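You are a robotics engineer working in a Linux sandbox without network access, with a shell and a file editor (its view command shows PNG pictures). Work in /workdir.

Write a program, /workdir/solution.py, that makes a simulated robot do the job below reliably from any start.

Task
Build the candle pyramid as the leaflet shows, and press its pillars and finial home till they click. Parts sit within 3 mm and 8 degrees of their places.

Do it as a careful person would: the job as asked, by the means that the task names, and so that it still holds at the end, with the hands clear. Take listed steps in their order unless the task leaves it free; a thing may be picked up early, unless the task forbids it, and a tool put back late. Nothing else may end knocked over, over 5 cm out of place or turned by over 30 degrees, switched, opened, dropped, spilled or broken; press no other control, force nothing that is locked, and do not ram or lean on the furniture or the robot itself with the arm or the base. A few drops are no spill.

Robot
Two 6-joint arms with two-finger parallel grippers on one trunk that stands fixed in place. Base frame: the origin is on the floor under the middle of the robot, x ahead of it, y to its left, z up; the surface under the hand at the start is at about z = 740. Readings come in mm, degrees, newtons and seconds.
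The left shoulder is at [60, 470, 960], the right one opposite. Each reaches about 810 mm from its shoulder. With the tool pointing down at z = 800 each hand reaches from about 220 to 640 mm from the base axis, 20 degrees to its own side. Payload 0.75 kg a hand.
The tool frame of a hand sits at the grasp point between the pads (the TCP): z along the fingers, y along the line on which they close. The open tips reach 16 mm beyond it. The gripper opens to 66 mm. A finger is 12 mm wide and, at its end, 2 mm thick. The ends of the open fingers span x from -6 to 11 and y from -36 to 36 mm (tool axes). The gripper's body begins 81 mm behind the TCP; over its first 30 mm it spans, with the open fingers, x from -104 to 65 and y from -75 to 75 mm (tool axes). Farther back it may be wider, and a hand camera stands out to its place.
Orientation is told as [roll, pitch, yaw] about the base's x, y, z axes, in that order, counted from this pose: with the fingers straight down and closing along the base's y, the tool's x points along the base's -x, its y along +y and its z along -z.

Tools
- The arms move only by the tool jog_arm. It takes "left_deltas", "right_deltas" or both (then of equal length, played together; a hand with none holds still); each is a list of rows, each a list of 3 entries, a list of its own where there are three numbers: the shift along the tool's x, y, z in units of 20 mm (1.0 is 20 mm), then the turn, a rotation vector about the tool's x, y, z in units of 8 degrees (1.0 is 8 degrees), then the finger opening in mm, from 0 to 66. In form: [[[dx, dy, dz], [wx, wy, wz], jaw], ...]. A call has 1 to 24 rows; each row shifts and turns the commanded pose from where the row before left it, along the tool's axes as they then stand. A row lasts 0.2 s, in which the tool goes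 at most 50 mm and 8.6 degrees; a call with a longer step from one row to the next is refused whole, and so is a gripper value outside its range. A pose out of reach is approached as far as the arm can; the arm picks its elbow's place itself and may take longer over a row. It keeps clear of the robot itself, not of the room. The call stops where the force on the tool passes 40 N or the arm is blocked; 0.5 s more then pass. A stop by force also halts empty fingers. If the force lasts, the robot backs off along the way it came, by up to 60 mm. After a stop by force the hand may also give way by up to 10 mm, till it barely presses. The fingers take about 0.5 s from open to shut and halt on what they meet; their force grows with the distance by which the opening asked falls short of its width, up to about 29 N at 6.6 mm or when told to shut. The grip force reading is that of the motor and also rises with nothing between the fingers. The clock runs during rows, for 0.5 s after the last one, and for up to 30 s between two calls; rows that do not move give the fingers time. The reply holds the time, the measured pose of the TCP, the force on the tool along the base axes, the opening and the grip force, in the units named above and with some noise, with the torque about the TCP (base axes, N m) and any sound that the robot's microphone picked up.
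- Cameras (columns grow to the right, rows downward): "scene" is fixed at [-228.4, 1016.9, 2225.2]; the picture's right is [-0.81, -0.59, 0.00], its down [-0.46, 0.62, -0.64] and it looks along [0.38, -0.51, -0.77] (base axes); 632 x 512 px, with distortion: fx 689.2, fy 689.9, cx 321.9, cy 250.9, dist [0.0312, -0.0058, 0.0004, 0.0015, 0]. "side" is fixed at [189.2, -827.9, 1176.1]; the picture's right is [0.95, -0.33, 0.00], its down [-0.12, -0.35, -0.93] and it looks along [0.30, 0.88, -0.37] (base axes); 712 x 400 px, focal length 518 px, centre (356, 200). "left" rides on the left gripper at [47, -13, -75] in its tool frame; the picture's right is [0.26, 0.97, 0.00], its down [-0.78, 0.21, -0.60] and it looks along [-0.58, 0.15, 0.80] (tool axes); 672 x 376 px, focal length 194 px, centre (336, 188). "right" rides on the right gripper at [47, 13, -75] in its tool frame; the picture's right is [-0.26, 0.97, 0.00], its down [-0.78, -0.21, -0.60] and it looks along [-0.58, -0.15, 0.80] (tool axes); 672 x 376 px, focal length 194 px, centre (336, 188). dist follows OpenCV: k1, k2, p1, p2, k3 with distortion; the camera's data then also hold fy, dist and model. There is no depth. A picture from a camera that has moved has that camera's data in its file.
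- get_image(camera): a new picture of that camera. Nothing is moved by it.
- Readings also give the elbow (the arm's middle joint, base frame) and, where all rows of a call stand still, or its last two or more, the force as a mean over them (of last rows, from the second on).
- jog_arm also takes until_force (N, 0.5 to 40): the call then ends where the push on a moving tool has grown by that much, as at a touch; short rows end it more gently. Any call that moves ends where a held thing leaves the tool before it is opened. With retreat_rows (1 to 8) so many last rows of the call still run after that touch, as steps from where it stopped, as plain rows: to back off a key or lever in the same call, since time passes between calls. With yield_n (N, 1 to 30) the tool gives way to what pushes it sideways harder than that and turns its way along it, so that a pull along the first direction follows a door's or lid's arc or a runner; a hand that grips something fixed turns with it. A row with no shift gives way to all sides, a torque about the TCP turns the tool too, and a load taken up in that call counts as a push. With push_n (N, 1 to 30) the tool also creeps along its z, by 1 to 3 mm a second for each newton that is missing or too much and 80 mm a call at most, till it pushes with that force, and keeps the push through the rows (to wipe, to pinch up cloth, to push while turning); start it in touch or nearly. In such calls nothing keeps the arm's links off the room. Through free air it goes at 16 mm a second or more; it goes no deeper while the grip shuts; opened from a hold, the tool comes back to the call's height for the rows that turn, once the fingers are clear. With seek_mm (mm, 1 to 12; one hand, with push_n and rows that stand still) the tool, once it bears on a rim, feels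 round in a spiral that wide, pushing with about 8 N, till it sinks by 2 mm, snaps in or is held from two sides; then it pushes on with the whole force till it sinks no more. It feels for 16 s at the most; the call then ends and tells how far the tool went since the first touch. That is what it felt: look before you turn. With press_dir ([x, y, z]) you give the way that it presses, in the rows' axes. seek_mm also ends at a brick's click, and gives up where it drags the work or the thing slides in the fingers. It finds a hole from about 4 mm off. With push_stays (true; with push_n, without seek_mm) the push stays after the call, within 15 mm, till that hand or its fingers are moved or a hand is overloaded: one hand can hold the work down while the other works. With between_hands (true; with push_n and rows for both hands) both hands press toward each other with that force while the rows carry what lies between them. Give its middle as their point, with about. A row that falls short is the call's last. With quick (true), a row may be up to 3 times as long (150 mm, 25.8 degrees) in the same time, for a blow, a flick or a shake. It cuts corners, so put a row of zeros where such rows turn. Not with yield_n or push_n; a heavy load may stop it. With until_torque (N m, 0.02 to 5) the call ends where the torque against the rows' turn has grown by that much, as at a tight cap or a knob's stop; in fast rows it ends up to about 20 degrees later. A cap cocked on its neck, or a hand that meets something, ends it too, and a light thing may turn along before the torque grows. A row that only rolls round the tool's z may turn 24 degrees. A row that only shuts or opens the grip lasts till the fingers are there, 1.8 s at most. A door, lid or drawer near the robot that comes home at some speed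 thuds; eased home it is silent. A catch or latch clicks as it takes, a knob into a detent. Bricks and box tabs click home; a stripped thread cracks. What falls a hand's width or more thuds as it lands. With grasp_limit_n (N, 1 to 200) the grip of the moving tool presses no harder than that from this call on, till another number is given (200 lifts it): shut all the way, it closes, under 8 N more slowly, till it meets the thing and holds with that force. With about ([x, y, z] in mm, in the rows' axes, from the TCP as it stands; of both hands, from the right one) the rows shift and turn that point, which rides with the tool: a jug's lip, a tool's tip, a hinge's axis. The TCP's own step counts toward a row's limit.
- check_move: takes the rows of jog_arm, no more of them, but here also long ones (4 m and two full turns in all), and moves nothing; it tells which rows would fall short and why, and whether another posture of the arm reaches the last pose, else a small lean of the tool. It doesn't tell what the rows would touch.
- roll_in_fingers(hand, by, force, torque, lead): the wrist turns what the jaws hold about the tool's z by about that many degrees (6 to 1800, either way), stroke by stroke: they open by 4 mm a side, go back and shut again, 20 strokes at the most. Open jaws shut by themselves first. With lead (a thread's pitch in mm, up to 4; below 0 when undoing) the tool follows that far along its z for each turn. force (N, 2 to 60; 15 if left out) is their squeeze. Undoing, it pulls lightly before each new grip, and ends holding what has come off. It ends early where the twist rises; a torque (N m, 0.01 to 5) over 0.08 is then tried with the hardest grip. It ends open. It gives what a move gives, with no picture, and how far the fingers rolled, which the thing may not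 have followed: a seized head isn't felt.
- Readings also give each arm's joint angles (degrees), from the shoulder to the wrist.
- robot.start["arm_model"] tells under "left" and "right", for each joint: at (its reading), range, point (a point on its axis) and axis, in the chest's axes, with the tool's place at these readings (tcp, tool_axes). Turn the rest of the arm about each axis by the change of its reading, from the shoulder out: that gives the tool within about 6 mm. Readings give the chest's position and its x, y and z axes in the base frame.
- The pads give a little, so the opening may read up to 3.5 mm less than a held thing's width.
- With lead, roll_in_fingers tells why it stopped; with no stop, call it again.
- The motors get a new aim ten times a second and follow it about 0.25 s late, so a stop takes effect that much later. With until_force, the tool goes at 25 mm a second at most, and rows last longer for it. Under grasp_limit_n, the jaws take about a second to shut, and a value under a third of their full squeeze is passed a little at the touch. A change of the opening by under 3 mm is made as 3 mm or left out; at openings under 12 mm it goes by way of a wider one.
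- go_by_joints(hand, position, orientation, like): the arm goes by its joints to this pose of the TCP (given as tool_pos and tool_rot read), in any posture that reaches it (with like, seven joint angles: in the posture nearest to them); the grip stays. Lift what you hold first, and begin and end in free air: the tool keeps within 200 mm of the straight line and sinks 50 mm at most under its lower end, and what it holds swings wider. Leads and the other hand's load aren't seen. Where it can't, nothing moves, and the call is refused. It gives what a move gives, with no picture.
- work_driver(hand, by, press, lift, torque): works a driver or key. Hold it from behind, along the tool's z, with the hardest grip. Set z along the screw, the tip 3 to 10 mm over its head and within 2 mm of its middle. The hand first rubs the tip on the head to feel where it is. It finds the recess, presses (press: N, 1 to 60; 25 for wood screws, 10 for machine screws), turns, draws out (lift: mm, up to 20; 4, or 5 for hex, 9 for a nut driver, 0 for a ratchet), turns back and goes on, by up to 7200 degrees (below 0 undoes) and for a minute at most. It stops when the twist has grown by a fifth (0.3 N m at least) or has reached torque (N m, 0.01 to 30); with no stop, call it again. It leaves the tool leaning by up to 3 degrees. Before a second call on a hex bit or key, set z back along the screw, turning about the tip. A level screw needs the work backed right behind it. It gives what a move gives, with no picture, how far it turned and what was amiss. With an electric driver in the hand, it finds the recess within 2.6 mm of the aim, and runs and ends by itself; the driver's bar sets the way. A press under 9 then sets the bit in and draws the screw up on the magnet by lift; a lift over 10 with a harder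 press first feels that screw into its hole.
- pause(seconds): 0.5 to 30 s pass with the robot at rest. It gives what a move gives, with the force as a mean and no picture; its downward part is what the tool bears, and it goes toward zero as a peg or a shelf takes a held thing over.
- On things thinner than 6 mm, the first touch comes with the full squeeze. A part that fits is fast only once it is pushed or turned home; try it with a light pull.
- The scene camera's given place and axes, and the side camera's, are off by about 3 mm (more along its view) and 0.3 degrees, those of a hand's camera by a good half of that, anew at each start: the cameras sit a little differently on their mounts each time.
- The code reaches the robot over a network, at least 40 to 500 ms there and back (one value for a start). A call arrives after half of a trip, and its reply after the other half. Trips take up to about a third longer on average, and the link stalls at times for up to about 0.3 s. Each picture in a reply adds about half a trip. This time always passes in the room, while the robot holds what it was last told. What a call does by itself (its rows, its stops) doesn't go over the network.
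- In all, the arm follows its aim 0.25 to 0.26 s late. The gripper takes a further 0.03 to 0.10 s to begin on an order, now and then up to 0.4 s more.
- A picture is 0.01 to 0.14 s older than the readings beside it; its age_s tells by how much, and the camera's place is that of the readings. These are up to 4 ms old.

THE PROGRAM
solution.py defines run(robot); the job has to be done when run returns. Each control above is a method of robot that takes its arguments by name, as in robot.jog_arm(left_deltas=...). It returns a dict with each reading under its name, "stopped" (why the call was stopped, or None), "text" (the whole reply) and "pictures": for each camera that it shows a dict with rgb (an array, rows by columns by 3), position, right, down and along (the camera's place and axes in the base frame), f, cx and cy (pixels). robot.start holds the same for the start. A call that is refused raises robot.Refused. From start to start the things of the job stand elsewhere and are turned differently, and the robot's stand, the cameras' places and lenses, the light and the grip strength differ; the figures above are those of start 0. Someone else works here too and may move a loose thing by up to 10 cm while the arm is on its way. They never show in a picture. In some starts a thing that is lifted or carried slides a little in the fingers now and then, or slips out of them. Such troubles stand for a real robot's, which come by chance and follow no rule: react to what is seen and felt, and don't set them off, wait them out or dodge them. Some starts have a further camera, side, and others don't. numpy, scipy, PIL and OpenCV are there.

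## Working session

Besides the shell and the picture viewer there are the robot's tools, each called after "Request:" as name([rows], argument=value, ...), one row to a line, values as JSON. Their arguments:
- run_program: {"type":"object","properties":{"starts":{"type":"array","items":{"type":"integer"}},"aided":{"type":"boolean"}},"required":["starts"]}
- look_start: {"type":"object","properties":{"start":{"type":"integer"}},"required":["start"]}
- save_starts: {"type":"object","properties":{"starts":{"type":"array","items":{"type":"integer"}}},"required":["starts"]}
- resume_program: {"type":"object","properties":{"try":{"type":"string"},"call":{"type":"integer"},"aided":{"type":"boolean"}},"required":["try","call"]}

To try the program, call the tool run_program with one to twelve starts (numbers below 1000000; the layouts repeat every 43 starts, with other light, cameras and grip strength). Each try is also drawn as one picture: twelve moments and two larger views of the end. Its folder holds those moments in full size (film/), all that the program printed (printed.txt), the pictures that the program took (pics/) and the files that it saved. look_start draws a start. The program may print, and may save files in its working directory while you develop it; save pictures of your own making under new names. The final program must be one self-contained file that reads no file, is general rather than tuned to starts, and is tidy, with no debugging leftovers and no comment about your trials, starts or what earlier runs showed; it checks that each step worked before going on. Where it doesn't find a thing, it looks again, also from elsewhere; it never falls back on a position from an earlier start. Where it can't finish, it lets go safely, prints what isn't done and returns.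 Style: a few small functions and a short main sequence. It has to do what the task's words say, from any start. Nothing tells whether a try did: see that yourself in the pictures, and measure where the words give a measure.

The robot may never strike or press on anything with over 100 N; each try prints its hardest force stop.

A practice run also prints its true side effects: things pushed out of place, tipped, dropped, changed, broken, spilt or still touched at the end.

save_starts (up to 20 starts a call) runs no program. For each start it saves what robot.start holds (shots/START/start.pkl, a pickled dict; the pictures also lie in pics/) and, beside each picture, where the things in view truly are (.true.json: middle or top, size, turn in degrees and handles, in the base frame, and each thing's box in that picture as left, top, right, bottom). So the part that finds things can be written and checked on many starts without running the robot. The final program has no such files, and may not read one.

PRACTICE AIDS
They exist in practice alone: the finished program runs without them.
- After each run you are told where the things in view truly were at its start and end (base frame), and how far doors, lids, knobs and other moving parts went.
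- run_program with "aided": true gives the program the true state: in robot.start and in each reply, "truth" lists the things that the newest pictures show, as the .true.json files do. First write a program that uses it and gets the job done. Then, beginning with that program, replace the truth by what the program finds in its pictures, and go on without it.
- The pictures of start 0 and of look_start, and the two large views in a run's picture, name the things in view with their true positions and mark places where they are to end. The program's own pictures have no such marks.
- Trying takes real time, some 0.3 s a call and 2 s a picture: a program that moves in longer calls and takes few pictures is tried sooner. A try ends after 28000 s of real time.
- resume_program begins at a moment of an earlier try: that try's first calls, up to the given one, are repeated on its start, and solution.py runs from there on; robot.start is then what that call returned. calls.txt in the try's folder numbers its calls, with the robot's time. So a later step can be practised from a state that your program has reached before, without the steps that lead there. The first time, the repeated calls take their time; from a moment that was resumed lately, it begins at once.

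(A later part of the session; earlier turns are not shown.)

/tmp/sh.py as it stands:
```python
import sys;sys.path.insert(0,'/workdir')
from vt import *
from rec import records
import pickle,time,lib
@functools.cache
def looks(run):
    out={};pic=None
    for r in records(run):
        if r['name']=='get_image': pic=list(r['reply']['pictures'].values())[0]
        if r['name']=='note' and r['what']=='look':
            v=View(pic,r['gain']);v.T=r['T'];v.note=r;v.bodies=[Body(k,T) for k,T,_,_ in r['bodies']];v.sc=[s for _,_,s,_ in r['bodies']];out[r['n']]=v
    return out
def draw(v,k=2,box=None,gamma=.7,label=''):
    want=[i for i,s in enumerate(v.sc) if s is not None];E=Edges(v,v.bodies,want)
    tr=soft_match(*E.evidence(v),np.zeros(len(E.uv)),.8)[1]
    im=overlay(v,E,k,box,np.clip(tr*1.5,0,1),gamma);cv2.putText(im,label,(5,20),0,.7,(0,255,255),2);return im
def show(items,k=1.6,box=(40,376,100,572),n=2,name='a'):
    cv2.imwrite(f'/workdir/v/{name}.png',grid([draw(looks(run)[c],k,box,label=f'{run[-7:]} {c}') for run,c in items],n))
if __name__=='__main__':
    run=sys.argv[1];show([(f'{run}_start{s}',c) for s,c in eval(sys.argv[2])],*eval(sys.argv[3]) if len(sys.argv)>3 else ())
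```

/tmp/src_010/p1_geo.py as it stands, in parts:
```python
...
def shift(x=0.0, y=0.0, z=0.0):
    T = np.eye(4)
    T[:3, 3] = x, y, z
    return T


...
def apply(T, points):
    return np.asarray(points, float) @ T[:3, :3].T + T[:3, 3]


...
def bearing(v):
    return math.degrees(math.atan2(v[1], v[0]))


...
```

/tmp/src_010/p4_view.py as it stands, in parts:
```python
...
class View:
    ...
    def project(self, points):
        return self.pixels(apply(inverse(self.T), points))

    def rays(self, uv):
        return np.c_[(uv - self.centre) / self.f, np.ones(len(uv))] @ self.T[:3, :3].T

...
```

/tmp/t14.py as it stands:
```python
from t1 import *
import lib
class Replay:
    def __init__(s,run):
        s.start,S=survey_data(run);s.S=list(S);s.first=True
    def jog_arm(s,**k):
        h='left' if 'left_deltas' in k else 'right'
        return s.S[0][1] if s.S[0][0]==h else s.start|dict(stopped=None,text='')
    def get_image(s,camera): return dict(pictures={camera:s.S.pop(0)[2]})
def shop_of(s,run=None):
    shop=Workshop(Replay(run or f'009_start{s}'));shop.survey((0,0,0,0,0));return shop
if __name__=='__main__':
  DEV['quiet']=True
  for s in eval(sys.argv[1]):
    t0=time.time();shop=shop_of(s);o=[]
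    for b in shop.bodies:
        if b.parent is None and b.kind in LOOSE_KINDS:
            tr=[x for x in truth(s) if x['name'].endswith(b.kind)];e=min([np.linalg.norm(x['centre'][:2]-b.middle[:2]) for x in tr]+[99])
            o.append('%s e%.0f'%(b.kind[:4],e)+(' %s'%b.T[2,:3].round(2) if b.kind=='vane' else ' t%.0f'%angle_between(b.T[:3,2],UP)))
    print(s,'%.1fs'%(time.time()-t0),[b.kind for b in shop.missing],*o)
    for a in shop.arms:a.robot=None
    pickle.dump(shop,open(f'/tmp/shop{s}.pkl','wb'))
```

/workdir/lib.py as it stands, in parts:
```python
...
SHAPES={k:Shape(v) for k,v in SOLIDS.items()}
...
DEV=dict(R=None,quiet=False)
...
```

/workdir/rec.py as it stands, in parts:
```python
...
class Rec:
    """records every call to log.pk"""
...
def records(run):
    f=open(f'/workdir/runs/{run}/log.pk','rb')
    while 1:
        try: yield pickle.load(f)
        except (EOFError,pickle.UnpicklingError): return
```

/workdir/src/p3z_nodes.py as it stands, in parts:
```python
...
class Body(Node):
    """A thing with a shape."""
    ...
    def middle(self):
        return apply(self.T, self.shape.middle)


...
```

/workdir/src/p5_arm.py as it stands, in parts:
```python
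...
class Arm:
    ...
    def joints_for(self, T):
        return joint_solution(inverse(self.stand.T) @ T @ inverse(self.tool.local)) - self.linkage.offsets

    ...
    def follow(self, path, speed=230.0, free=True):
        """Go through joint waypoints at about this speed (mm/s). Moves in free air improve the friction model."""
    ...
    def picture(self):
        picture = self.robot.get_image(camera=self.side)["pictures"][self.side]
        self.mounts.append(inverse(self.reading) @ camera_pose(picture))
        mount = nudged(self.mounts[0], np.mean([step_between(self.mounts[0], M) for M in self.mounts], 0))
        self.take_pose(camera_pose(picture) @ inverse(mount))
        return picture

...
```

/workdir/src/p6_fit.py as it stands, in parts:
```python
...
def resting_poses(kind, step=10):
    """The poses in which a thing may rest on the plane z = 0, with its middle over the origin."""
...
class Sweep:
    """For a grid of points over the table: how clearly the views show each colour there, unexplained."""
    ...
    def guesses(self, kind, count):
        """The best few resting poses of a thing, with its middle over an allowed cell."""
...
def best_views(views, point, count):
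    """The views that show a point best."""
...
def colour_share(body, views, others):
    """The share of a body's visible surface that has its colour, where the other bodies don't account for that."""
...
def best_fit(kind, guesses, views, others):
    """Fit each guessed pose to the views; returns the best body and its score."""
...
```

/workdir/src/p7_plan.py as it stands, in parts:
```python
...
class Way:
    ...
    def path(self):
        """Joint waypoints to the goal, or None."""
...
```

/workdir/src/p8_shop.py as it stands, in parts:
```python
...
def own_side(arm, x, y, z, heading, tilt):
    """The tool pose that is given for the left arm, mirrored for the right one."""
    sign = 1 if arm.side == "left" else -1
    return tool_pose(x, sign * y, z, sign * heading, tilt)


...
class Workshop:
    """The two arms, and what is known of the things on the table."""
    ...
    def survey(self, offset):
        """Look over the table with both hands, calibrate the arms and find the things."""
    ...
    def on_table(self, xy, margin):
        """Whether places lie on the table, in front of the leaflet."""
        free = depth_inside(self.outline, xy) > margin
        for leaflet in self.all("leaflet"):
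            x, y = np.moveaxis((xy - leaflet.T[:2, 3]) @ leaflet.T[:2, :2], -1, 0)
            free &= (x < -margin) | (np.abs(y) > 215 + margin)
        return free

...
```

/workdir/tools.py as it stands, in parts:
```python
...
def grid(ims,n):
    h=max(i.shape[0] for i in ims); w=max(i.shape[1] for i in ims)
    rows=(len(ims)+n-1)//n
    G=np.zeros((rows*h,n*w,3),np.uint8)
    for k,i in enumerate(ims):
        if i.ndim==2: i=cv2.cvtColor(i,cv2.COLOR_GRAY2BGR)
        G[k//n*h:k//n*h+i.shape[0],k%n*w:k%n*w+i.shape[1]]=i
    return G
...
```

View /workdir/v/a.png

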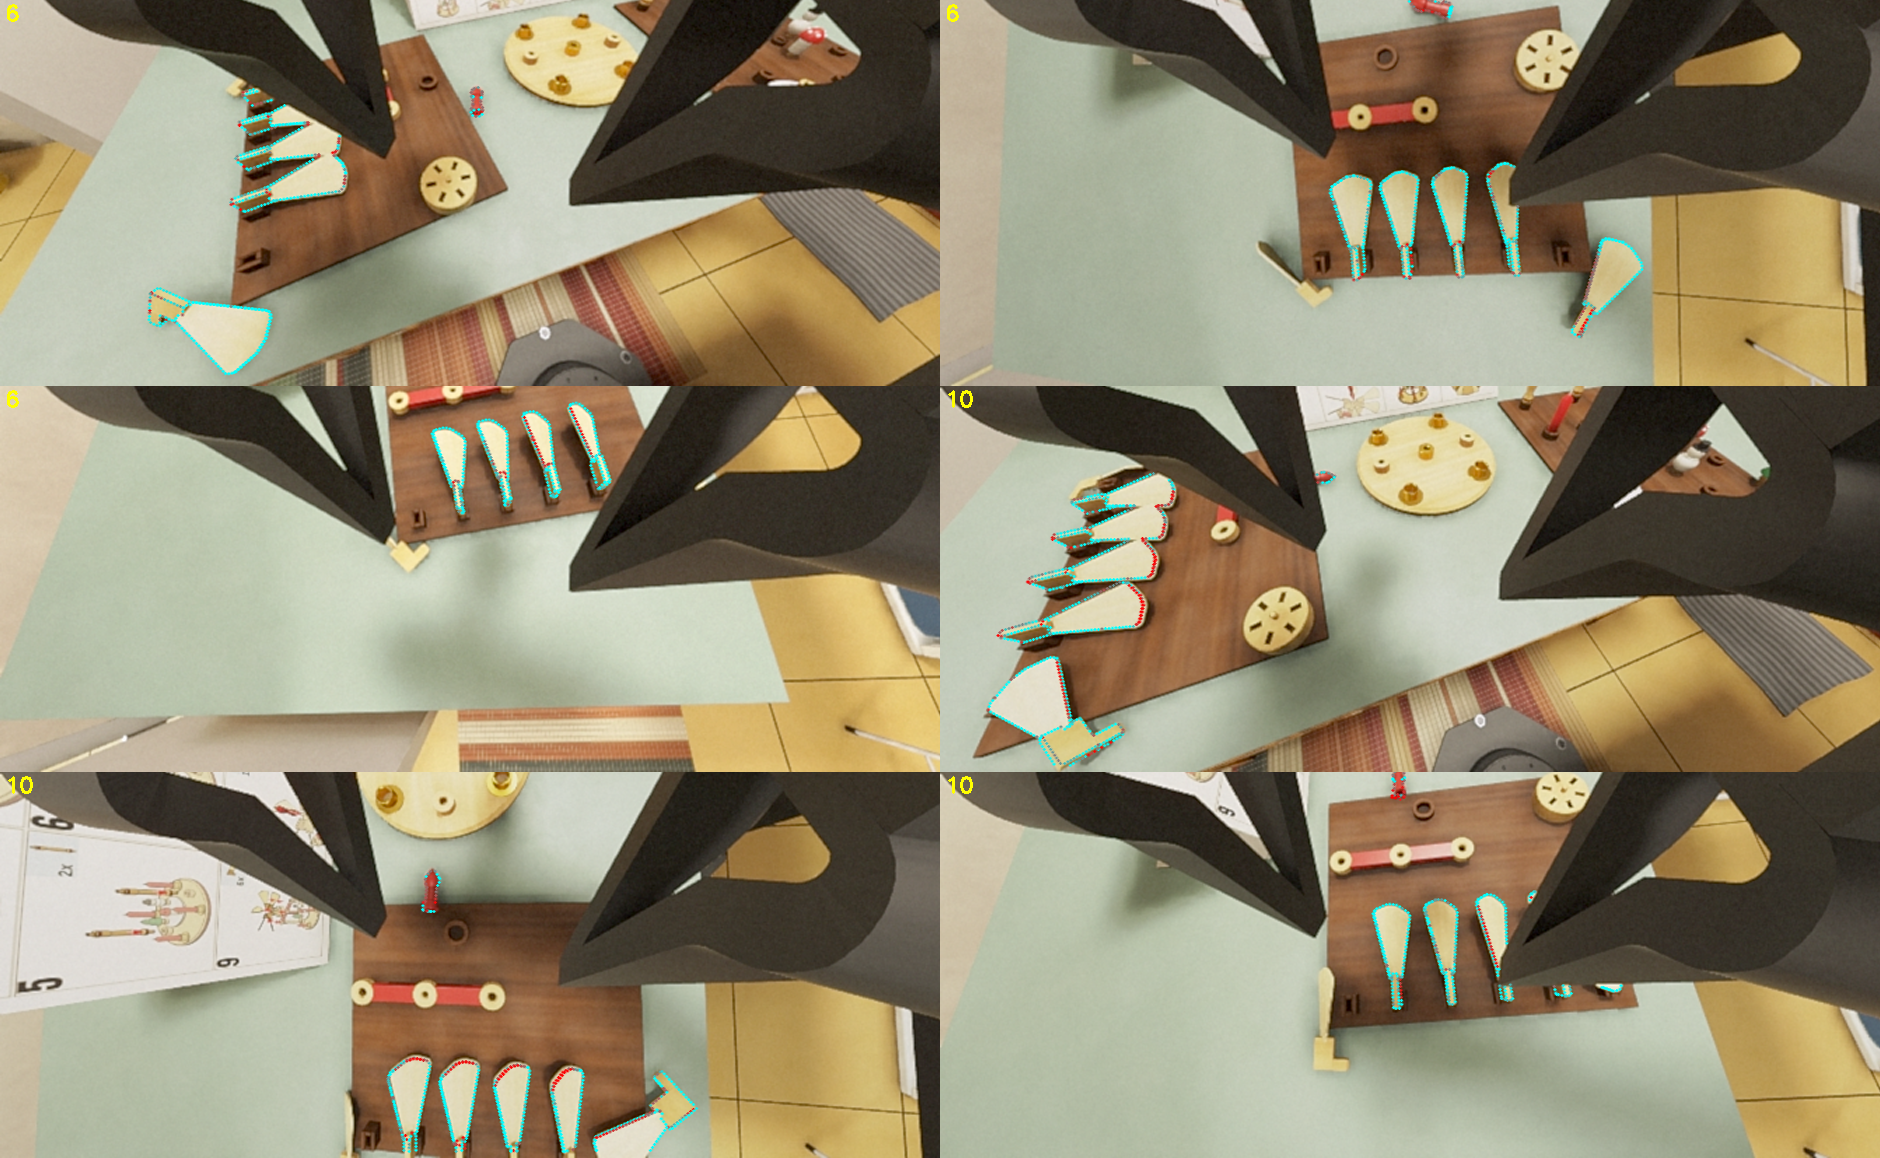

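```bash
cd /tmp; cat > t27.py <<'E'
from t14 import *
from sh import draw
DEV['quiet']=True
ims=[]
for s,uvs in ((6,(8,(360,290))),(10,(9,(385,270)))):
    R=Replay(f'012_start{s}');S=list(R.S);shop=Workshop(R)
    keep=[];_s=shop.search
    def search(views,*a): keep.append(views);_s(views,*a)
    shop.search=search;shop.survey((0,0,0,0,0));views=keep[-1]
    v=views[uvs[0]];uv=np.array([[671-uvs[1][0]/1.4,375-100-uvs[1][1]/1.4]]);r=v.rays(uv)[0];p=v.T[:3,3]+r*(745-v.T[2,3])/r[2];print(p)
    sw=Sweep(views,shop.bodies);sw.allowed=shop.on_table(sw.xy,0)
    for T in sw.guesses('vane',6): print(' guess',apply(T,SHAPES['vane'].middle).round(),T[2,:3].round(2),round(bearing(T[:3,0])))
    res=[]
    for T in resting_poses('vane',15):
        T=shift(*p[:2]-apply(T,[8,0,8])[:2],740)@T
        b=Body('vane',T);ch=best_views(views,b.middle,4);c=colour_share(b,ch,shop.bodies);res.append((c,T))
    res.sort(key=lambda x:-x[0]);out=[]
    for c,T in res[:6]:
        b,sc=best_fit('vane',[T],views,shop.bodies);out.append((sc,b));ch=best_views(views,b.middle,4);print(round(c,2),round(sc,2),round(colour_share(b,ch,shop.bodies),2),b.middle.round(),b.T[2,:3].round(2),round(bearing(b.T[:3,0])))
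    b=max(out,key=lambda x:x[0])[1]
    for v in best_views(views,b.middle,4):
        v.bodies=[b]+shop.bodies+v.hand;v.sc=[1]+[None]*(len(v.bodies)-1);u,w=v.project(b.middle);u=671-u;w=375-w
        im=draw(v,4,(max(w-55,0),max(w-55,0)+110,max(u-55,0),max(u-55,0)+110),label=str(s));ims.append(cv2.resize(im,(440,440)))
cv2.imwrite('/workdir/v/a.png',grid(ims,4))
E
export OMP_NUM_THREADS=1 OPENBLAS_NUM_THREADS=1; python3 t27.py
```

```text
[659.02 415.6  745.  ]
 guess [716.  12. 750.] [ 0.16  0.99 -0.  ] -99
 guess [712.  40. 750.] [ 0.16  0.99 -0.  ] -99
 guess [716. -16. 750.] [ 0.16  0.99 -0.  ] -99
 guess [712.  64. 750.] [ 0.16  0.99 -0.  ] -99
 guess [708.  -0. 750.] [ 0.16 -0.99  0.02] -101
 guess [712. -36. 750.] [ 0.16 -0.99  0.02] -111
0.14 0.51 0.64 [673. 397. 752.] [0.18 0.96 0.2 ] -45
0.14 0.5 0.68 [666. 390. 754.] [ 0.17 -0.96 -0.2 ] -46
-0.04 0.37 0.42 [674. 399. 754.] [ 0.16  0.98 -0.07] -41
-0.06 0.0 -0.02 [623. 411. 752.] [ 0.36  0.89 -0.27] -177
-0.06 0.0 -0.0 [632. 392. 748.] [ 0.11  0.68 -0.72] -149
-0.07 0.0 -0.14 [627. 402. 752.] [ 0.41  0.89 -0.19] -160
[661.89 501.82 745.  ]
 guess [520.  92. 767.] [ 0.16 -0.99  0.02] -111
 guess [528.  80. 767.] [ 0.16  0.99 -0.  ] -119
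 guess [528.  84. 766.] [ 0.    0.83 -0.55] -110
 guess [512.  88. 769.] [ 0.   -0.83  0.55] -100
 guess [524.  84. 767.] [ 0.16  0.99 -0.  ] -89
 guess [504.  72. 767.] [ 0.16 -0.99  0.02] -81
0.21 0.57 0.53 [655. 479. 752.] [ 0.2  -0.98  0.05] -96
0.12 0.38 0.49 [664. 471. 755.] [ 0.25  0.97 -0.07] -96
-0.03 0.27 0.31 [663. 463. 757.] [ 0.26  0.96 -0.1 ] -97
-0.04 0.35 0.44 [654. 469. 755.] [ 0.25 -0.97  0.08] -97
-0.06 0.33 0.39 [664. 470. 756.] [ 0.26  0.96 -0.12] -96
-0.08 0.3 0.34 [653. 468. 757.] [ 0.05 -1.    0.05] -92
```

View /workdir/v/a.png

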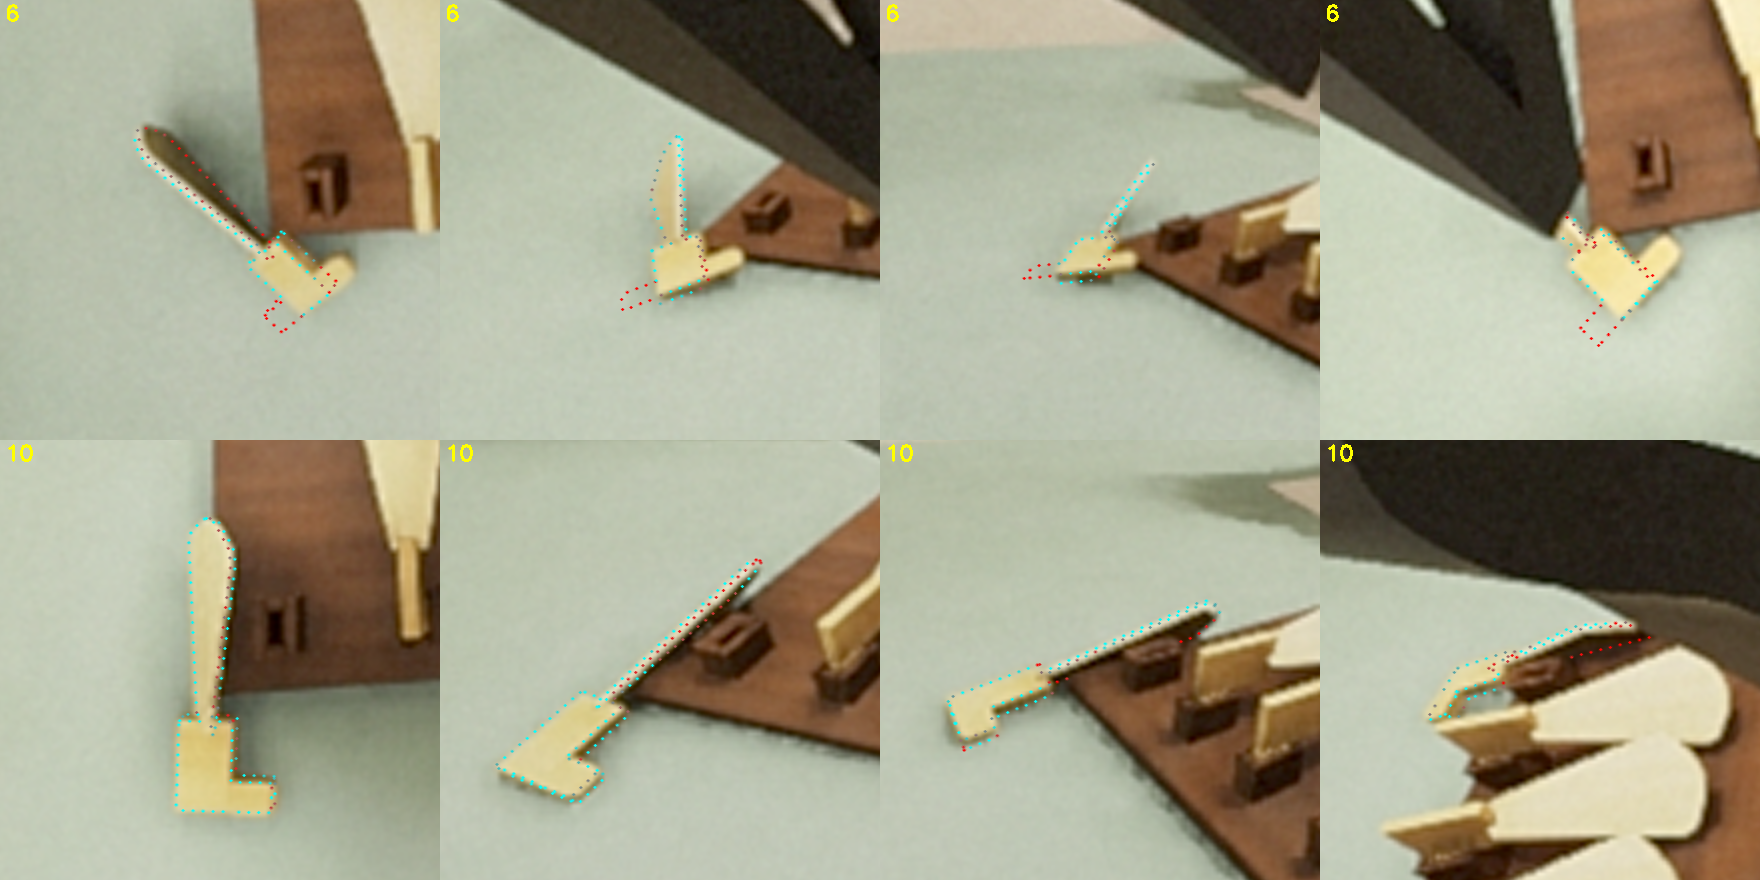

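```bash
cd /workdir; cat > solution.py <<'E'
import sys; sys.path.insert(0,'/workdir')
import lib
from lib import *
from rec import Rec
def run(robot):
    R=DEV['R']=Rec(robot);shop=Workshop(R)
    right,left=shop.arms
    left.follow([left.joints_for(own_side(left, 330, 260, 1000, -30, 0))])
    for arm in shop.arms:
        for stop in SURVEY:
            arm.follow([arm.joints_for(own_side(arm,*stop))]);arm.picture()
E
python3 - <<'E'
import sys;sys.path.insert(0,'/workdir')
from rec import records
for s in (0,2): print(s,sum(r['name']=='get_image' for r in records(f'009_start{s}')))
E
```

```text
0 0
2 0
```

Request:
run_program(starts=[8,9,13,14,16,17,20,23,24,25,27,28])

```text
start 8: the program ran to its end; ended at 38 s after 25 calls; force stops 0; side effects: none; picture: runs/013_start8/film.png
truly, at the start (base frame, mm): pyramid base middle [489.0, -25.0, 755.0], turned -166.0 degrees; turntable middle [344.0, -238.0, 769.0], turned 2.0 degrees; wooden fir middle [532.0, -302.0, 776.0], turned -4.0 degrees; toadstool middle [439.0, -473.0, 762.0], turned -62.0 degrees; snowman middle [370.0, -369.0, 774.0], turned -71.0 degrees; pyramid candle middle [495.0, -240.0, 782.0], turned -90.0 degrees; pyramid candle middle [495.0, -302.0, 782.0], turned -90.0 degrees; pyramid candle middle [495.0, -364.0, 782.0], turned -90.0 degrees; pyramid candle middle [495.0, -426.0, 782.0], turned -90.0 degrees; brass spindle middle [577.0, -430.0, 817.0], turned -90.0 degrees; yoke middle [520.0, 229.0, 761.0], turned 7.0 degrees; rotor hub middle [329.0, 170.0, 762.0], turned -63.0 degrees; vane middle [328.0, 312.0, 766.0], turned -83.0 degrees; vane middle [376.0, 318.0, 766.0], turned -83.0 degrees; vane middle [424.0, 323.0, 766.0], turned -83.0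 degrees; vane middle [471.0, 329.0, 766.0], turned -83.0 degrees
truly, at the end (base frame, mm): pyramid base middle [489.0, -25.0, 755.0], turned -166.0 degrees; turntable middle [344.0, -238.0, 769.0], turned 2.0 degrees; wooden fir middle [532.0, -302.0, 776.0], turned -4.0 degrees; toadstool middle [439.0, -473.0, 762.0], turned -62.0 degrees; snowman middle [370.0, -369.0, 774.0], turned -71.0 degrees; pyramid candle middle [495.0, -240.0, 782.0], turned -90.0 degrees; pyramid candle middle [495.0, -302.0, 782.0], turned -90.0 degrees; pyramid candle middle [495.0, -364.0, 782.0], turned -90.0 degrees; pyramid candle middle [495.0, -426.0, 782.0], turned -90.0 degrees; brass spindle middle [577.0, -430.0, 817.0], turned -90.0 degrees; yoke middle [520.0, 229.0, 761.0], turned 7.0 degrees; rotor hub middle [329.0, 170.0, 762.0], turned -63.0 degrees; vane middle [328.0, 312.0, 766.0], turned -83.0 degrees; vane middle [376.0, 318.0, 766.0], turned -83.0 degrees; vane middle [424.0, 323.0, 766.0], turned -83.0 degrees; vane middle [471.0, 329.0, 766.0], turned -83.0 degrees

start 9: the program ran to its end; ended at 32 s after 25 calls; force stops 0; side effects: none; picture: runs/013_start9/film.png
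truly, at the start (base frame, mm): pyramid base middle [553.0, 52.0, 755.0], turned 51.0 degrees; turntable middle [440.0, -175.0, 769.0], turned -92.0 degrees; wooden fir middle [391.0, -352.0, 776.0], turned -147.0 degrees; toadstool middle [511.0, -357.0, 770.0], turned -1.0 degrees; snowman middle [432.0, -276.0, 774.0], turned 78.0 degrees; pyramid candle middle [561.0, -144.0, 782.0], turned -92.0 degrees; pyramid candle middle [559.0, -206.0, 782.0], turned -92.0 degrees; pyramid candle middle [557.0, -268.0, 782.0], turned -92.0 degrees; pyramid candle middle [555.0, -330.0, 782.0], turned -92.0 degrees; brass spindle middle [637.0, -336.0, 817.0], turned -92.0 degrees; yoke middle [571.0, 315.0, 761.0], turned 8.0 degrees; rotor hub middle [383.0, 292.0, 762.0], turned -152.0 degrees; vane middle [378.0, 394.0, 766.0], turned -82.0 degrees; vane middle [425.0, 401.0, 766.0], turned -82.0 degrees; vane middle [473.0, 408.0, 766.0], turned -82.0 degrees; vane middle [520.0, 414.0, 766.0], turned -82.0 degrees
truly, at the end (base frame, mm): pyramid base middle [553.0, 52.0, 755.0], turned 51.0 degrees; turntable middle [440.0, -175.0, 769.0], turned -92.0 degrees; wooden fir middle [391.0, -352.0, 776.0], turned -147.0 degrees; toadstool middle [511.0, -357.0, 770.0], turned -1.0 degrees; snowman middle [432.0, -276.0, 774.0], turned 78.0 degrees; pyramid candle middle [561.0, -144.0, 782.0], turned -92.0 degrees; pyramid candle middle [559.0, -206.0, 782.0], turned -92.0 degrees; pyramid candle middle [557.0, -268.0, 782.0], turned -92.0 degrees; pyramid candle middle [555.0, -330.0, 782.0], turned -92.0 degrees; brass spindle middle [637.0, -336.0, 817.0], turned -92.0 degrees; yoke middle [571.0, 315.0, 761.0], turned 8.0 degrees; rotor hub middle [383.0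, 292.0, 762.0], turned -152.0 degrees; vane middle [378.0, 394.0, 766.0], turned -82.0 degrees; vane middle [425.0, 401.0, 766.0], turned -82.0 degrees; vane middle [473.0, 408.0, 766.0], turned -82.0 degrees; vane middle [520.0, 414.0, 766.0], turned -82.0 degrees

start 13: the program ran to its end; ended at 29 s after 25 calls; force stops 0; side effects: none; picture: runs/013_start13/film.png
truly, at the start (base frame, mm): pyramid base middle [575.0, 69.0, 755.0], turned -92.0 degrees; turntable middle [382.0, -217.0, 769.0], turned 14.0 degrees; wooden fir middle [647.0, -209.0, 776.0], turned 128.0 degrees; toadstool middle [471.0, -359.0, 770.0], turned -122.0 degrees; snowman middle [482.0, -297.0, 774.0], turned -14.0 degrees; pyramid candle middle [563.0, -146.0, 782.0], turned -94.0 degrees; pyramid candle middle [559.0, -208.0, 782.0], turned -94.0 degrees; pyramid candle middle [555.0, -270.0, 782.0], turned -94.0 degrees; pyramid candle middle [551.0, -332.0, 782.0], turned -94.0 degrees; brass spindle middle [633.0, -341.0, 817.0], turned -94.0 degrees; yoke middle [576.0, 330.0, 761.0], turned -6.0 degrees; rotor hub middle [409.0, 283.0, 762.0], turned -24.0 degrees; vane middle [408.0, 453.0, 766.0], turned -96.0 degrees; vane middle [456.0, 448.0, 766.0], turned -96.0 degrees; vane middle [503.0, 443.0, 766.0], turned -96.0 degrees; vane middle [551.0, 438.0, 766.0], turned -96.0 degrees
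truly, at the end (base frame, mm): pyramid base middle [575.0, 69.0, 755.0], turned -92.0 degrees; turntable middle [382.0, -217.0, 769.0], turned 14.0 degrees; wooden fir middle [647.0, -209.0, 776.0], turned 128.0 degrees; toadstool middle [471.0, -359.0, 770.0], turned -122.0 degrees; snowman middle [482.0, -297.0, 774.0], turned -14.0 degrees; pyramid candle middle [563.0, -146.0, 782.0], turned -94.0 degrees; pyramid candle middle [559.0, -208.0, 782.0], turned -94.0 degrees; pyramid candle middle [555.0, -270.0, 782.0], turned -94.0 degrees; pyramid candle middle [551.0, -332.0, 782.0], turned -94.0 degrees; brass spindle middle [633.0, -341.0, 817.0], turned -94.0 degrees; yoke middle [576.0, 330.0, 761.0], turned -6.0 degrees; rotor hub middle [409.0, 283.0, 762.0], turned -24.0 degrees; vane middle [408.0, 453.0, 766.0], turned -96.0 degrees; vane middle [456.0, 448.0, 766.0], turned -96.0 degrees; vane middle [503.0, 443.0, 766.0], turned -96.0 degrees; vane middle [551.0, 438.0, 766.0], turned -96.0 degrees

start 14: the program ran to its end; ended at 26 s after 25 calls; force stops 0; side effects: none; picture: runs/013_start14/film.png
truly, at the start (base frame, mm): pyramid base middle [536.0, 42.0, 755.0], turned -86.0 degrees; turntable middle [390.0, -134.0, 769.0], turned -16.0 degrees; wooden fir middle [364.0, -362.0, 776.0], turned 67.0 degrees; toadstool middle [465.0, -323.0, 770.0], turned 133.0 degrees; snowman middle [480.0, -372.0, 766.0], turned 117.0 degrees; pyramid candle middle [528.0, -138.0, 782.0], turned -90.0 degrees; pyramid candle middle [528.0, -200.0, 782.0], turned -90.0 degrees; pyramid candle middle [528.0, -262.0, 782.0], turned -90.0 degrees; pyramid candle middle [528.0, -324.0, 782.0], turned -90.0 degrees; brass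 spindle middle [610.0, -328.0, 817.0], turned -90.0 degrees; yoke middle [585.0, 328.0, 761.0], turned -5.0 degrees; rotor hub middle [427.0, 349.0, 762.0], turned -128.0 degrees; vane middle [414.0, 449.0, 766.0], turned -95.0 degrees; vane middle [462.0, 444.0, 766.0], turned -95.0 degrees; vane middle [510.0, 440.0, 766.0], turned -95.0 degrees; vane middle [558.0, 436.0, 766.0], turned -95.0 degrees
truly, at the end (base frame, mm): pyramid base middle [536.0, 42.0, 755.0], turned -86.0 degrees; turntable middle [390.0, -134.0, 769.0], turned -16.0 degrees; wooden fir middle [364.0, -362.0, 776.0], turned 67.0 degrees; toadstool middle [465.0, -323.0, 770.0], turned 133.0 degrees; snowman middle [480.0, -372.0, 766.0], turned 117.0 degrees; pyramid candle middle [528.0, -138.0, 782.0], turned -90.0 degrees; pyramid candle middle [528.0, -200.0, 782.0], turned -90.0 degrees; pyramid candle middle [528.0, -262.0, 782.0], turned -90.0 degrees; pyramid candle middle [528.0, -324.0, 782.0], turned -90.0 degrees; brass spindle middle [610.0, -328.0, 817.0], turned -90.0 degrees; yoke middle [585.0, 328.0, 761.0], turned -5.0 degrees; rotor hub middle [427.0, 349.0, 762.0], turned -128.0 degrees; vane middle [414.0, 449.0, 766.0], turned -95.0 degrees; vane middle [462.0, 444.0, 766.0], turned -95.0 degrees; vane middle [510.0, 440.0, 766.0], turned -95.0 degrees; vane middle [558.0, 436.0, 766.0], turned -95.0 degrees

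start 16: the program ran to its end; ended at 31 s after 25 calls; force stops 0; side effects: none; picture: runs/013_start16/film.png
truly, at the start (base frame, mm): pyramid base middle [542.0, 47.0, 755.0], turned -1.0 degrees; turntable middle [366.0, -157.0, 769.0], turned 62.0 degrees; wooden fir middle [377.0, -352.0, 776.0], turned 21.0 degrees; toadstool middle [435.0, -290.0, 770.0], turned -174.0 degrees; snowman middle [486.0, -359.0, 774.0], turned -152.0 degrees; pyramid candle middle [527.0, -138.0, 782.0], turned -86.0 degrees; pyramid candle middle [531.0, -199.0, 782.0], turned -86.0 degrees; pyramid candle middle [536.0, -261.0, 782.0], turned -86.0 degrees; pyramid candle middle [540.0, -323.0, 782.0], turned -86.0 degrees; brass spindle middle [622.0, -321.0, 817.0], turned -86.0 degrees; yoke middle [583.0, 321.0, 761.0], turned -2.0 degrees; rotor hub middle [382.0, 329.0, 762.0], turned 117.0 degrees; vane middle [407.0, 433.0, 766.0], turned -92.0 degrees; vane middle [455.0, 431.0, 766.0], turned -92.0 degrees; vane middle [502.0, 429.0, 766.0], turned -92.0 degrees; vane middle [550.0, 428.0, 766.0], turned -92.0 degrees
truly, at the end (base frame, mm): pyramid base middle [542.0, 47.0, 755.0], turned -1.0 degrees; turntable middle [366.0, -157.0, 769.0], turned 62.0 degrees; wooden fir middle [377.0, -352.0, 776.0], turned 21.0 degrees; toadstool middle [435.0, -290.0, 770.0], turned -174.0 degrees; snowman middle [486.0, -359.0, 774.0], turned -152.0 degrees; pyramid candle middle [527.0, -138.0, 782.0], turned -86.0 degrees; pyramid candle middle [531.0, -199.0, 782.0], turned -86.0 degrees; pyramid candle middle [536.0, -261.0, 782.0], turned -86.0 degrees; pyramid candle middle [540.0, -323.0, 782.0], turned -86.0 degrees; brass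 spindle middle [622.0, -321.0, 817.0], turned -86.0 degrees; yoke middle [583.0, 321.0, 761.0], turned -2.0 degrees; rotor hub middle [382.0, 329.0, 762.0], turned 117.0 degrees; vane middle [407.0, 433.0, 766.0], turned -92.0 degrees; vane middle [455.0, 431.0, 766.0], turned -92.0 degrees; vane middle [502.0, 429.0, 766.0], turned -92.0 degrees; vane middle [550.0, 428.0, 766.0], turned -92.0 degrees

start 17: the program ran to its end; ended at 26 s after 25 calls; force stops 0; side effects: none; picture: runs/013_start17/film.png
truly, at the start (base frame, mm): pyramid base middle [566.0, -17.0, 755.0], turned -3.0 degrees; turntable middle [412.0, -310.0, 769.0], turned -81.0 degrees; wooden fir middle [393.0, -414.0, 776.0], turned -81.0 degrees; toadstool middle [455.0, -385.0, 770.0], turned 123.0 degrees; snowman middle [498.0, -433.0, 774.0], turned 13.0 degrees; pyramid candle middle [526.0, -257.0, 782.0], turned -81.0 degrees; pyramid candle middle [535.0, -319.0, 782.0], turned -81.0 degrees; pyramid candle middle [544.0, -380.0, 782.0], turned -81.0 degrees; pyramid candle middle [554.0, -441.0, 782.0], turned -81.0 degrees; brass spindle middle [636.0, -432.0, 817.0], turned -81.0 degrees; yoke middle [574.0, 235.0, 761.0], turned 6.0 degrees; rotor hub middle [400.0, 140.0, 762.0], turned 70.0 degrees; vane middle [384.0, 321.0, 766.0], turned -84.0 degrees; vane middle [432.0, 326.0, 766.0], turned -84.0 degrees; vane middle [479.0, 331.0, 766.0], turned -84.0 degrees; vane middle [527.0, 336.0, 766.0], turned -84.0 degrees
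truly, at the end (base frame, mm): pyramid base middle [566.0, -17.0, 755.0], turned -3.0 degrees; turntable middle [412.0, -310.0, 769.0], turned -81.0 degrees; wooden fir middle [393.0, -414.0, 776.0], turned -81.0 degrees; toadstool middle [455.0, -385.0, 770.0], turned 123.0 degrees; snowman middle [498.0, -433.0, 774.0], turned 13.0 degrees; pyramid candle middle [526.0, -257.0, 782.0], turned -81.0 degrees; pyramid candle middle [535.0, -319.0, 782.0], turned -81.0 degrees; pyramid candle middle [544.0, -380.0, 782.0], turned -81.0 degrees; pyramid candle middle [554.0, -441.0, 782.0], turned -81.0 degrees; brass spindle middle [636.0, -432.0, 817.0], turned -81.0 degrees; yoke middle [574.0, 235.0, 761.0], turned 6.0 degrees; rotor hub middle [400.0, 140.0, 762.0], turned 70.0 degrees; vane middle [384.0, 321.0, 766.0], turned -84.0 degrees; vane middle [432.0, 326.0, 766.0], turned -84.0 degrees; vane middle [479.0, 331.0, 766.0], turned -84.0 degrees; vane middle [527.0, 336.0, 766.0], turned -84.0 degrees

start 20: the program ran to its end; ended at 35 s after 25 calls; force stops 0; side effects: none; picture: runs/013_start20/film.png
truly, at the start (base frame, mm): pyramid base middle [535.0, 42.0, 755.0], turned -92.0 degrees; turntable middle [437.0, -178.0, 769.0], turned 135.0 degrees; wooden fir middle [377.0, -311.0, 776.0], turned 17.0 degrees; toadstool middle [451.0, -361.0, 770.0], turned 49.0 degrees; snowman middle [416.0, -270.0, 774.0], turned -2.0 degrees; pyramid candle middle [538.0, -144.0, 782.0], turned -95.0 degrees; pyramid candle middle [533.0, -206.0, 782.0], turned -95.0 degrees; pyramid candle middle [527.0, -267.0, 782.0], turned -95.0 degrees; pyramid candle middle [522.0, -329.0, 782.0], turned -95.0 degrees; brass spindle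 middle [604.0, -340.0, 817.0], turned -95.0 degrees; yoke middle [582.0, 285.0, 761.0], turned -3.0 degrees; rotor hub middle [366.0, 295.0, 760.0], turned -160.0 degrees; vane middle [408.0, 399.0, 766.0], turned -93.0 degrees; vane middle [455.0, 397.0, 766.0], turned -93.0 degrees; vane middle [503.0, 394.0, 766.0], turned -93.0 degrees; vane middle [551.0, 392.0, 766.0], turned -93.0 degrees
truly, at the end (base frame, mm): pyramid base middle [535.0, 42.0, 755.0], turned -92.0 degrees; turntable middle [437.0, -178.0, 769.0], turned 135.0 degrees; wooden fir middle [377.0, -311.0, 776.0], turned 17.0 degrees; toadstool middle [451.0, -361.0, 770.0], turned 49.0 degrees; snowman middle [416.0, -270.0, 774.0], turned -2.0 degrees; pyramid candle middle [538.0, -144.0, 782.0], turned -95.0 degrees; pyramid candle middle [533.0, -206.0, 782.0], turned -95.0 degrees; pyramid candle middle [527.0, -267.0, 782.0], turned -95.0 degrees; pyramid candle middle [522.0, -329.0, 782.0], turned -95.0 degrees; brass spindle middle [604.0, -340.0, 817.0], turned -95.0 degrees; yoke middle [582.0, 285.0, 761.0], turned -3.0 degrees; rotor hub middle [366.0, 295.0, 760.0], turned -160.0 degrees; vane middle [408.0, 399.0, 766.0], turned -93.0 degrees; vane middle [455.0, 397.0, 766.0], turned -93.0 degrees; vane middle [503.0, 394.0, 766.0], turned -93.0 degrees; vane middle [551.0, 392.0, 766.0], turned -93.0 degrees

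start 23: the program ran to its end; ended at 32 s after 25 calls; force stops 0; side effects: none; picture: runs/013_start23/film.png
truly, at the start (base frame, mm): pyramid base middle [525.0, 121.0, 755.0], turned -80.0 degrees; turntable middle [327.0, -196.0, 769.0], turned 126.0 degrees; wooden fir middle [617.0, -71.0, 768.0], turned -148.0 degrees; toadstool middle [416.0, -410.0, 750.0], turned 150.0 degrees; snowman middle [418.0, -197.0, 774.0], turned 7.0 degrees; pyramid candle middle [491.0, -96.0, 782.0], turned -92.0 degrees; pyramid candle middle [488.0, -158.0, 782.0], turned -92.0 degrees; pyramid candle middle [485.0, -220.0, 782.0], turned -92.0 degrees; pyramid candle middle [483.0, -282.0, 782.0], turned -92.0 degrees; brass spindle middle [565.0, -289.0, 817.0], turned -92.0 degrees; yoke middle [518.0, 361.0, 761.0], turned 1.0 degrees; rotor hub middle [331.0, 272.0, 762.0], turned 95.0 degrees; vane middle [335.0, 462.0, 766.0], turned -89.0 degrees; vane middle [383.0, 463.0, 766.0], turned -89.0 degrees; vane middle [431.0, 464.0, 766.0], turned -89.0 degrees; vane middle [479.0, 465.0, 766.0], turned -89.0 degrees
truly, at the end (base frame, mm): pyramid base middle [525.0, 121.0, 755.0], turned -80.0 degrees; turntable middle [327.0, -196.0, 769.0], turned 126.0 degrees; wooden fir middle [617.0, -71.0, 768.0], turned -148.0 degrees; toadstool middle [416.0, -410.0, 750.0], turned 150.0 degrees; snowman middle [418.0, -197.0, 774.0], turned 7.0 degrees; pyramid candle middle [491.0, -96.0, 782.0], turned -92.0 degrees; pyramid candle middle [488.0, -158.0, 782.0], turned -92.0 degrees; pyramid candle middle [485.0, -220.0, 782.0], turned -92.0 degrees; pyramid candle middle [483.0, -282.0, 782.0], turned -92.0 degrees; brass spindle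 middle [565.0, -289.0, 817.0], turned -92.0 degrees; yoke middle [518.0, 361.0, 761.0], turned 1.0 degrees; rotor hub middle [331.0, 272.0, 762.0], turned 95.0 degrees; vane middle [335.0, 462.0, 766.0], turned -89.0 degrees; vane middle [383.0, 463.0, 766.0], turned -89.0 degrees; vane middle [431.0, 464.0, 766.0], turned -89.0 degrees; vane middle [479.0, 465.0, 766.0], turned -89.0 degrees

start 24: the program ran to its end; ended at 26 s after 25 calls; force stops 0; side effects: none; picture: runs/013_start24/film.png
truly, at the start (base frame, mm): pyramid base middle [527.0, 21.0, 755.0], turned -95.0 degrees; turntable middle [364.0, -192.0, 769.0], turned -135.0 degrees; wooden fir middle [549.0, -234.0, 776.0], turned 180.0 degrees; toadstool middle [408.0, -429.0, 762.0], turned -8.0 degrees; snowman middle [399.0, -309.0, 774.0], turned 32.0 degrees; pyramid candle middle [495.0, -190.0, 782.0], turned -90.0 degrees; pyramid candle middle [495.0, -252.0, 782.0], turned -90.0 degrees; pyramid candle middle [495.0, -314.0, 782.0], turned -90.0 degrees; pyramid candle middle [495.0, -376.0, 782.0], turned -90.0 degrees; brass spindle middle [577.0, -380.0, 817.0], turned -90.0 degrees; yoke middle [523.0, 273.0, 761.0], turned 0.0 degrees; rotor hub middle [329.0, 222.0, 762.0], turned 85.0 degrees; vane middle [343.0, 378.0, 766.0], turned -90.0 degrees; vane middle [391.0, 378.0, 766.0], turned -90.0 degrees; vane middle [439.0, 378.0, 766.0], turned -90.0 degrees; vane middle [487.0, 378.0, 766.0], turned -90.0 degrees
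truly, at the end (base frame, mm): pyramid base middle [527.0, 21.0, 755.0], turned -95.0 degrees; turntable middle [364.0, -192.0, 769.0], turned -135.0 degrees; wooden fir middle [549.0, -234.0, 776.0], turned 180.0 degrees; toadstool middle [408.0, -429.0, 762.0], turned -8.0 degrees; snowman middle [399.0, -309.0, 774.0], turned 32.0 degrees; pyramid candle middle [495.0, -190.0, 782.0], turned -90.0 degrees; pyramid candle middle [495.0, -252.0, 782.0], turned -90.0 degrees; pyramid candle middle [495.0, -314.0, 782.0], turned -90.0 degrees; pyramid candle middle [495.0, -376.0, 782.0], turned -90.0 degrees; brass spindle middle [577.0, -380.0, 817.0], turned -90.0 degrees; yoke middle [523.0, 273.0, 761.0], turned 0.0 degrees; rotor hub middle [329.0, 222.0, 762.0], turned 85.0 degrees; vane middle [343.0, 378.0, 766.0], turned -90.0 degrees; vane middle [391.0, 378.0, 766.0], turned -90.0 degrees; vane middle [439.0, 378.0, 766.0], turned -90.0 degrees; vane middle [487.0, 378.0, 766.0], turned -90.0 degrees

start 25: the program ran to its end; ended at 28 s after 25 calls; force stops 0; side effects: none; picture: runs/013_start25/film.png
truly, at the start (base frame, mm): pyramid base middle [557.0, 40.0, 755.0], turned 100.0 degrees; turntable middle [406.0, -159.0, 769.0], turned 60.0 degrees; wooden fir middle [370.0, -373.0, 768.0], turned -162.0 degrees; toadstool middle [443.0, -272.0, 770.0], turned -96.0 degrees; snowman middle [420.0, -345.0, 774.0], turned -167.0 degrees; pyramid candle middle [545.0, -140.0, 782.0], turned -90.0 degrees; pyramid candle middle [545.0, -202.0, 782.0], turned -90.0 degrees; pyramid candle middle [545.0, -264.0, 782.0], turned -90.0 degrees; pyramid candle middle [545.0, -326.0, 782.0], turned -90.0 degrees; brass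 spindle middle [627.0, -330.0, 817.0], turned -90.0 degrees; yoke middle [578.0, 322.0, 761.0], turned 0.0 degrees; rotor hub middle [433.0, 220.0, 760.0], turned 119.0 degrees; vane middle [397.0, 425.0, 766.0], turned -89.0 degrees; vane middle [445.0, 426.0, 766.0], turned -90.0 degrees; vane middle [493.0, 426.0, 766.0], turned -90.0 degrees; vane middle [541.0, 426.0, 766.0], turned -89.0 degrees
truly, at the end (base frame, mm): pyramid base middle [557.0, 40.0, 755.0], turned 100.0 degrees; turntable middle [406.0, -159.0, 769.0], turned 60.0 degrees; wooden fir middle [370.0, -373.0, 768.0], turned -162.0 degrees; toadstool middle [443.0, -272.0, 770.0], turned -96.0 degrees; snowman middle [420.0, -345.0, 774.0], turned -167.0 degrees; pyramid candle middle [545.0, -140.0, 782.0], turned -90.0 degrees; pyramid candle middle [545.0, -202.0, 782.0], turned -90.0 degrees; pyramid candle middle [545.0, -264.0, 782.0], turned -90.0 degrees; pyramid candle middle [545.0, -326.0, 782.0], turned -90.0 degrees; brass spindle middle [627.0, -330.0, 817.0], turned -90.0 degrees; yoke middle [578.0, 322.0, 761.0], turned 0.0 degrees; rotor hub middle [433.0, 220.0, 760.0], turned 119.0 degrees; vane middle [397.0, 425.0, 766.0], turned -89.0 degrees; vane middle [445.0, 426.0, 766.0], turned -90.0 degrees; vane middle [493.0, 426.0, 766.0], turned -90.0 degrees; vane middle [541.0, 426.0, 766.0], turned -89.0 degrees

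start 27: the program ran to its end; ended at 29 s after 25 calls; force stops 0; side effects: none; picture: runs/013_start27/film.png
truly, at the start (base frame, mm): pyramid base middle [540.0, -31.0, 755.0], turned -2.0 degrees; turntable middle [358.0, -282.0, 761.0], turned -58.0 degrees; wooden fir middle [382.0, -391.0, 776.0], turned -74.0 degrees; toadstool middle [597.0, -465.0, 770.0], turned -8.0 degrees; snowman middle [511.0, -355.0, 774.0], turned 168.0 degrees; pyramid candle middle [559.0, -245.0, 782.0], turned -89.0 degrees; pyramid candle middle [560.0, -307.0, 782.0], turned -89.0 degrees; pyramid candle middle [561.0, -369.0, 782.0], turned -89.0 degrees; pyramid candle middle [562.0, -431.0, 782.0], turned -89.0 degrees; brass spindle middle [644.0, -434.0, 817.0], turned -89.0 degrees; yoke middle [583.0, 214.0, 761.0], turned -5.0 degrees; rotor hub middle [406.0, 183.0, 762.0], turned -122.0 degrees; vane middle [413.0, 335.0, 766.0], turned -95.0 degrees; vane middle [461.0, 330.0, 766.0], turned -95.0 degrees; vane middle [509.0, 326.0, 766.0], turned -95.0 degrees; vane middle [557.0, 322.0, 766.0], turned -95.0 degrees
truly, at the end (base frame, mm): pyramid base middle [540.0, -31.0, 755.0], turned -2.0 degrees; turntable middle [358.0, -282.0, 761.0], turned -58.0 degrees; wooden fir middle [382.0, -391.0, 776.0], turned -74.0 degrees; toadstool middle [597.0, -465.0, 770.0], turned -8.0 degrees; snowman middle [511.0, -355.0, 774.0], turned 168.0 degrees; pyramid candle middle [559.0, -245.0, 782.0], turned -89.0 degrees; pyramid candle middle [560.0, -307.0, 782.0], turned -89.0 degrees; pyramid candle middle [561.0, -369.0, 782.0], turned -89.0 degrees; pyramid candle middle [562.0, -431.0, 782.0], turned -89.0 degrees; brass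 spindle middle [644.0, -434.0, 817.0], turned -89.0 degrees; yoke middle [583.0, 214.0, 761.0], turned -5.0 degrees; rotor hub middle [406.0, 183.0, 762.0], turned -122.0 degrees; vane middle [413.0, 335.0, 766.0], turned -95.0 degrees; vane middle [461.0, 330.0, 766.0], turned -95.0 degrees; vane middle [509.0, 326.0, 766.0], turned -95.0 degrees; vane middle [557.0, 322.0, 766.0], turned -95.0 degrees

start 28: the program ran to its end; ended at 30 s after 25 calls; force stops 0; side effects: none; picture: runs/013_start28/film.png
truly, at the start (base frame, mm): pyramid base middle [565.0, 56.0, 755.0], turned -104.0 degrees; turntable middle [354.0, -162.0, 761.0], turned -156.0 degrees; wooden fir middle [622.0, -97.0, 768.0], turned -8.0 degrees; toadstool middle [595.0, -264.0, 770.0], turned 87.0 degrees; snowman middle [515.0, -273.0, 774.0], turned 79.0 degrees; pyramid candle middle [547.0, -158.0, 782.0], turned -89.0 degrees; pyramid candle middle [549.0, -220.0, 782.0], turned -89.0 degrees; pyramid candle middle [550.0, -282.0, 782.0], turned -89.0 degrees; pyramid candle middle [552.0, -344.0, 782.0], turned -89.0 degrees; brass spindle middle [634.0, -346.0, 817.0], turned -89.0 degrees; yoke middle [570.0, 315.0, 761.0], turned 0.0 degrees; rotor hub middle [387.0, 303.0, 762.0], turned -42.0 degrees; vane middle [390.0, 420.0, 766.0], turned -90.0 degrees; vane middle [438.0, 420.0, 766.0], turned -90.0 degrees; vane middle [486.0, 420.0, 766.0], turned -90.0 degrees; vane middle [534.0, 420.0, 766.0], turned -90.0 degrees
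truly, at the end (base frame, mm): pyramid base middle [565.0, 56.0, 755.0], turned -104.0 degrees; turntable middle [354.0, -162.0, 761.0], turned -156.0 degrees; wooden fir middle [622.0, -97.0, 768.0], turned -8.0 degrees; toadstool middle [595.0, -264.0, 770.0], turned 87.0 degrees; snowman middle [515.0, -273.0, 774.0], turned 79.0 degrees; pyramid candle middle [547.0, -158.0, 782.0], turned -89.0 degrees; pyramid candle middle [549.0, -220.0, 782.0], turned -89.0 degrees; pyramid candle middle [550.0, -282.0, 782.0], turned -89.0 degrees; pyramid candle middle [552.0, -344.0, 782.0], turned -89.0 degrees; brass spindle middle [634.0, -346.0, 817.0], turned -89.0 degrees; yoke middle [570.0, 315.0, 761.0], turned 0.0 degrees; rotor hub middle [387.0, 303.0, 762.0], turned -42.0 degrees; vane middle [390.0, 420.0, 766.0], turned -90.0 degrees; vane middle [438.0, 420.0, 766.0], turned -90.0 degrees; vane middle [486.0, 420.0, 766.0], turned -90.0 degrees; vane middle [534.0, 420.0, 766.0], turned -90.0 degrees
```

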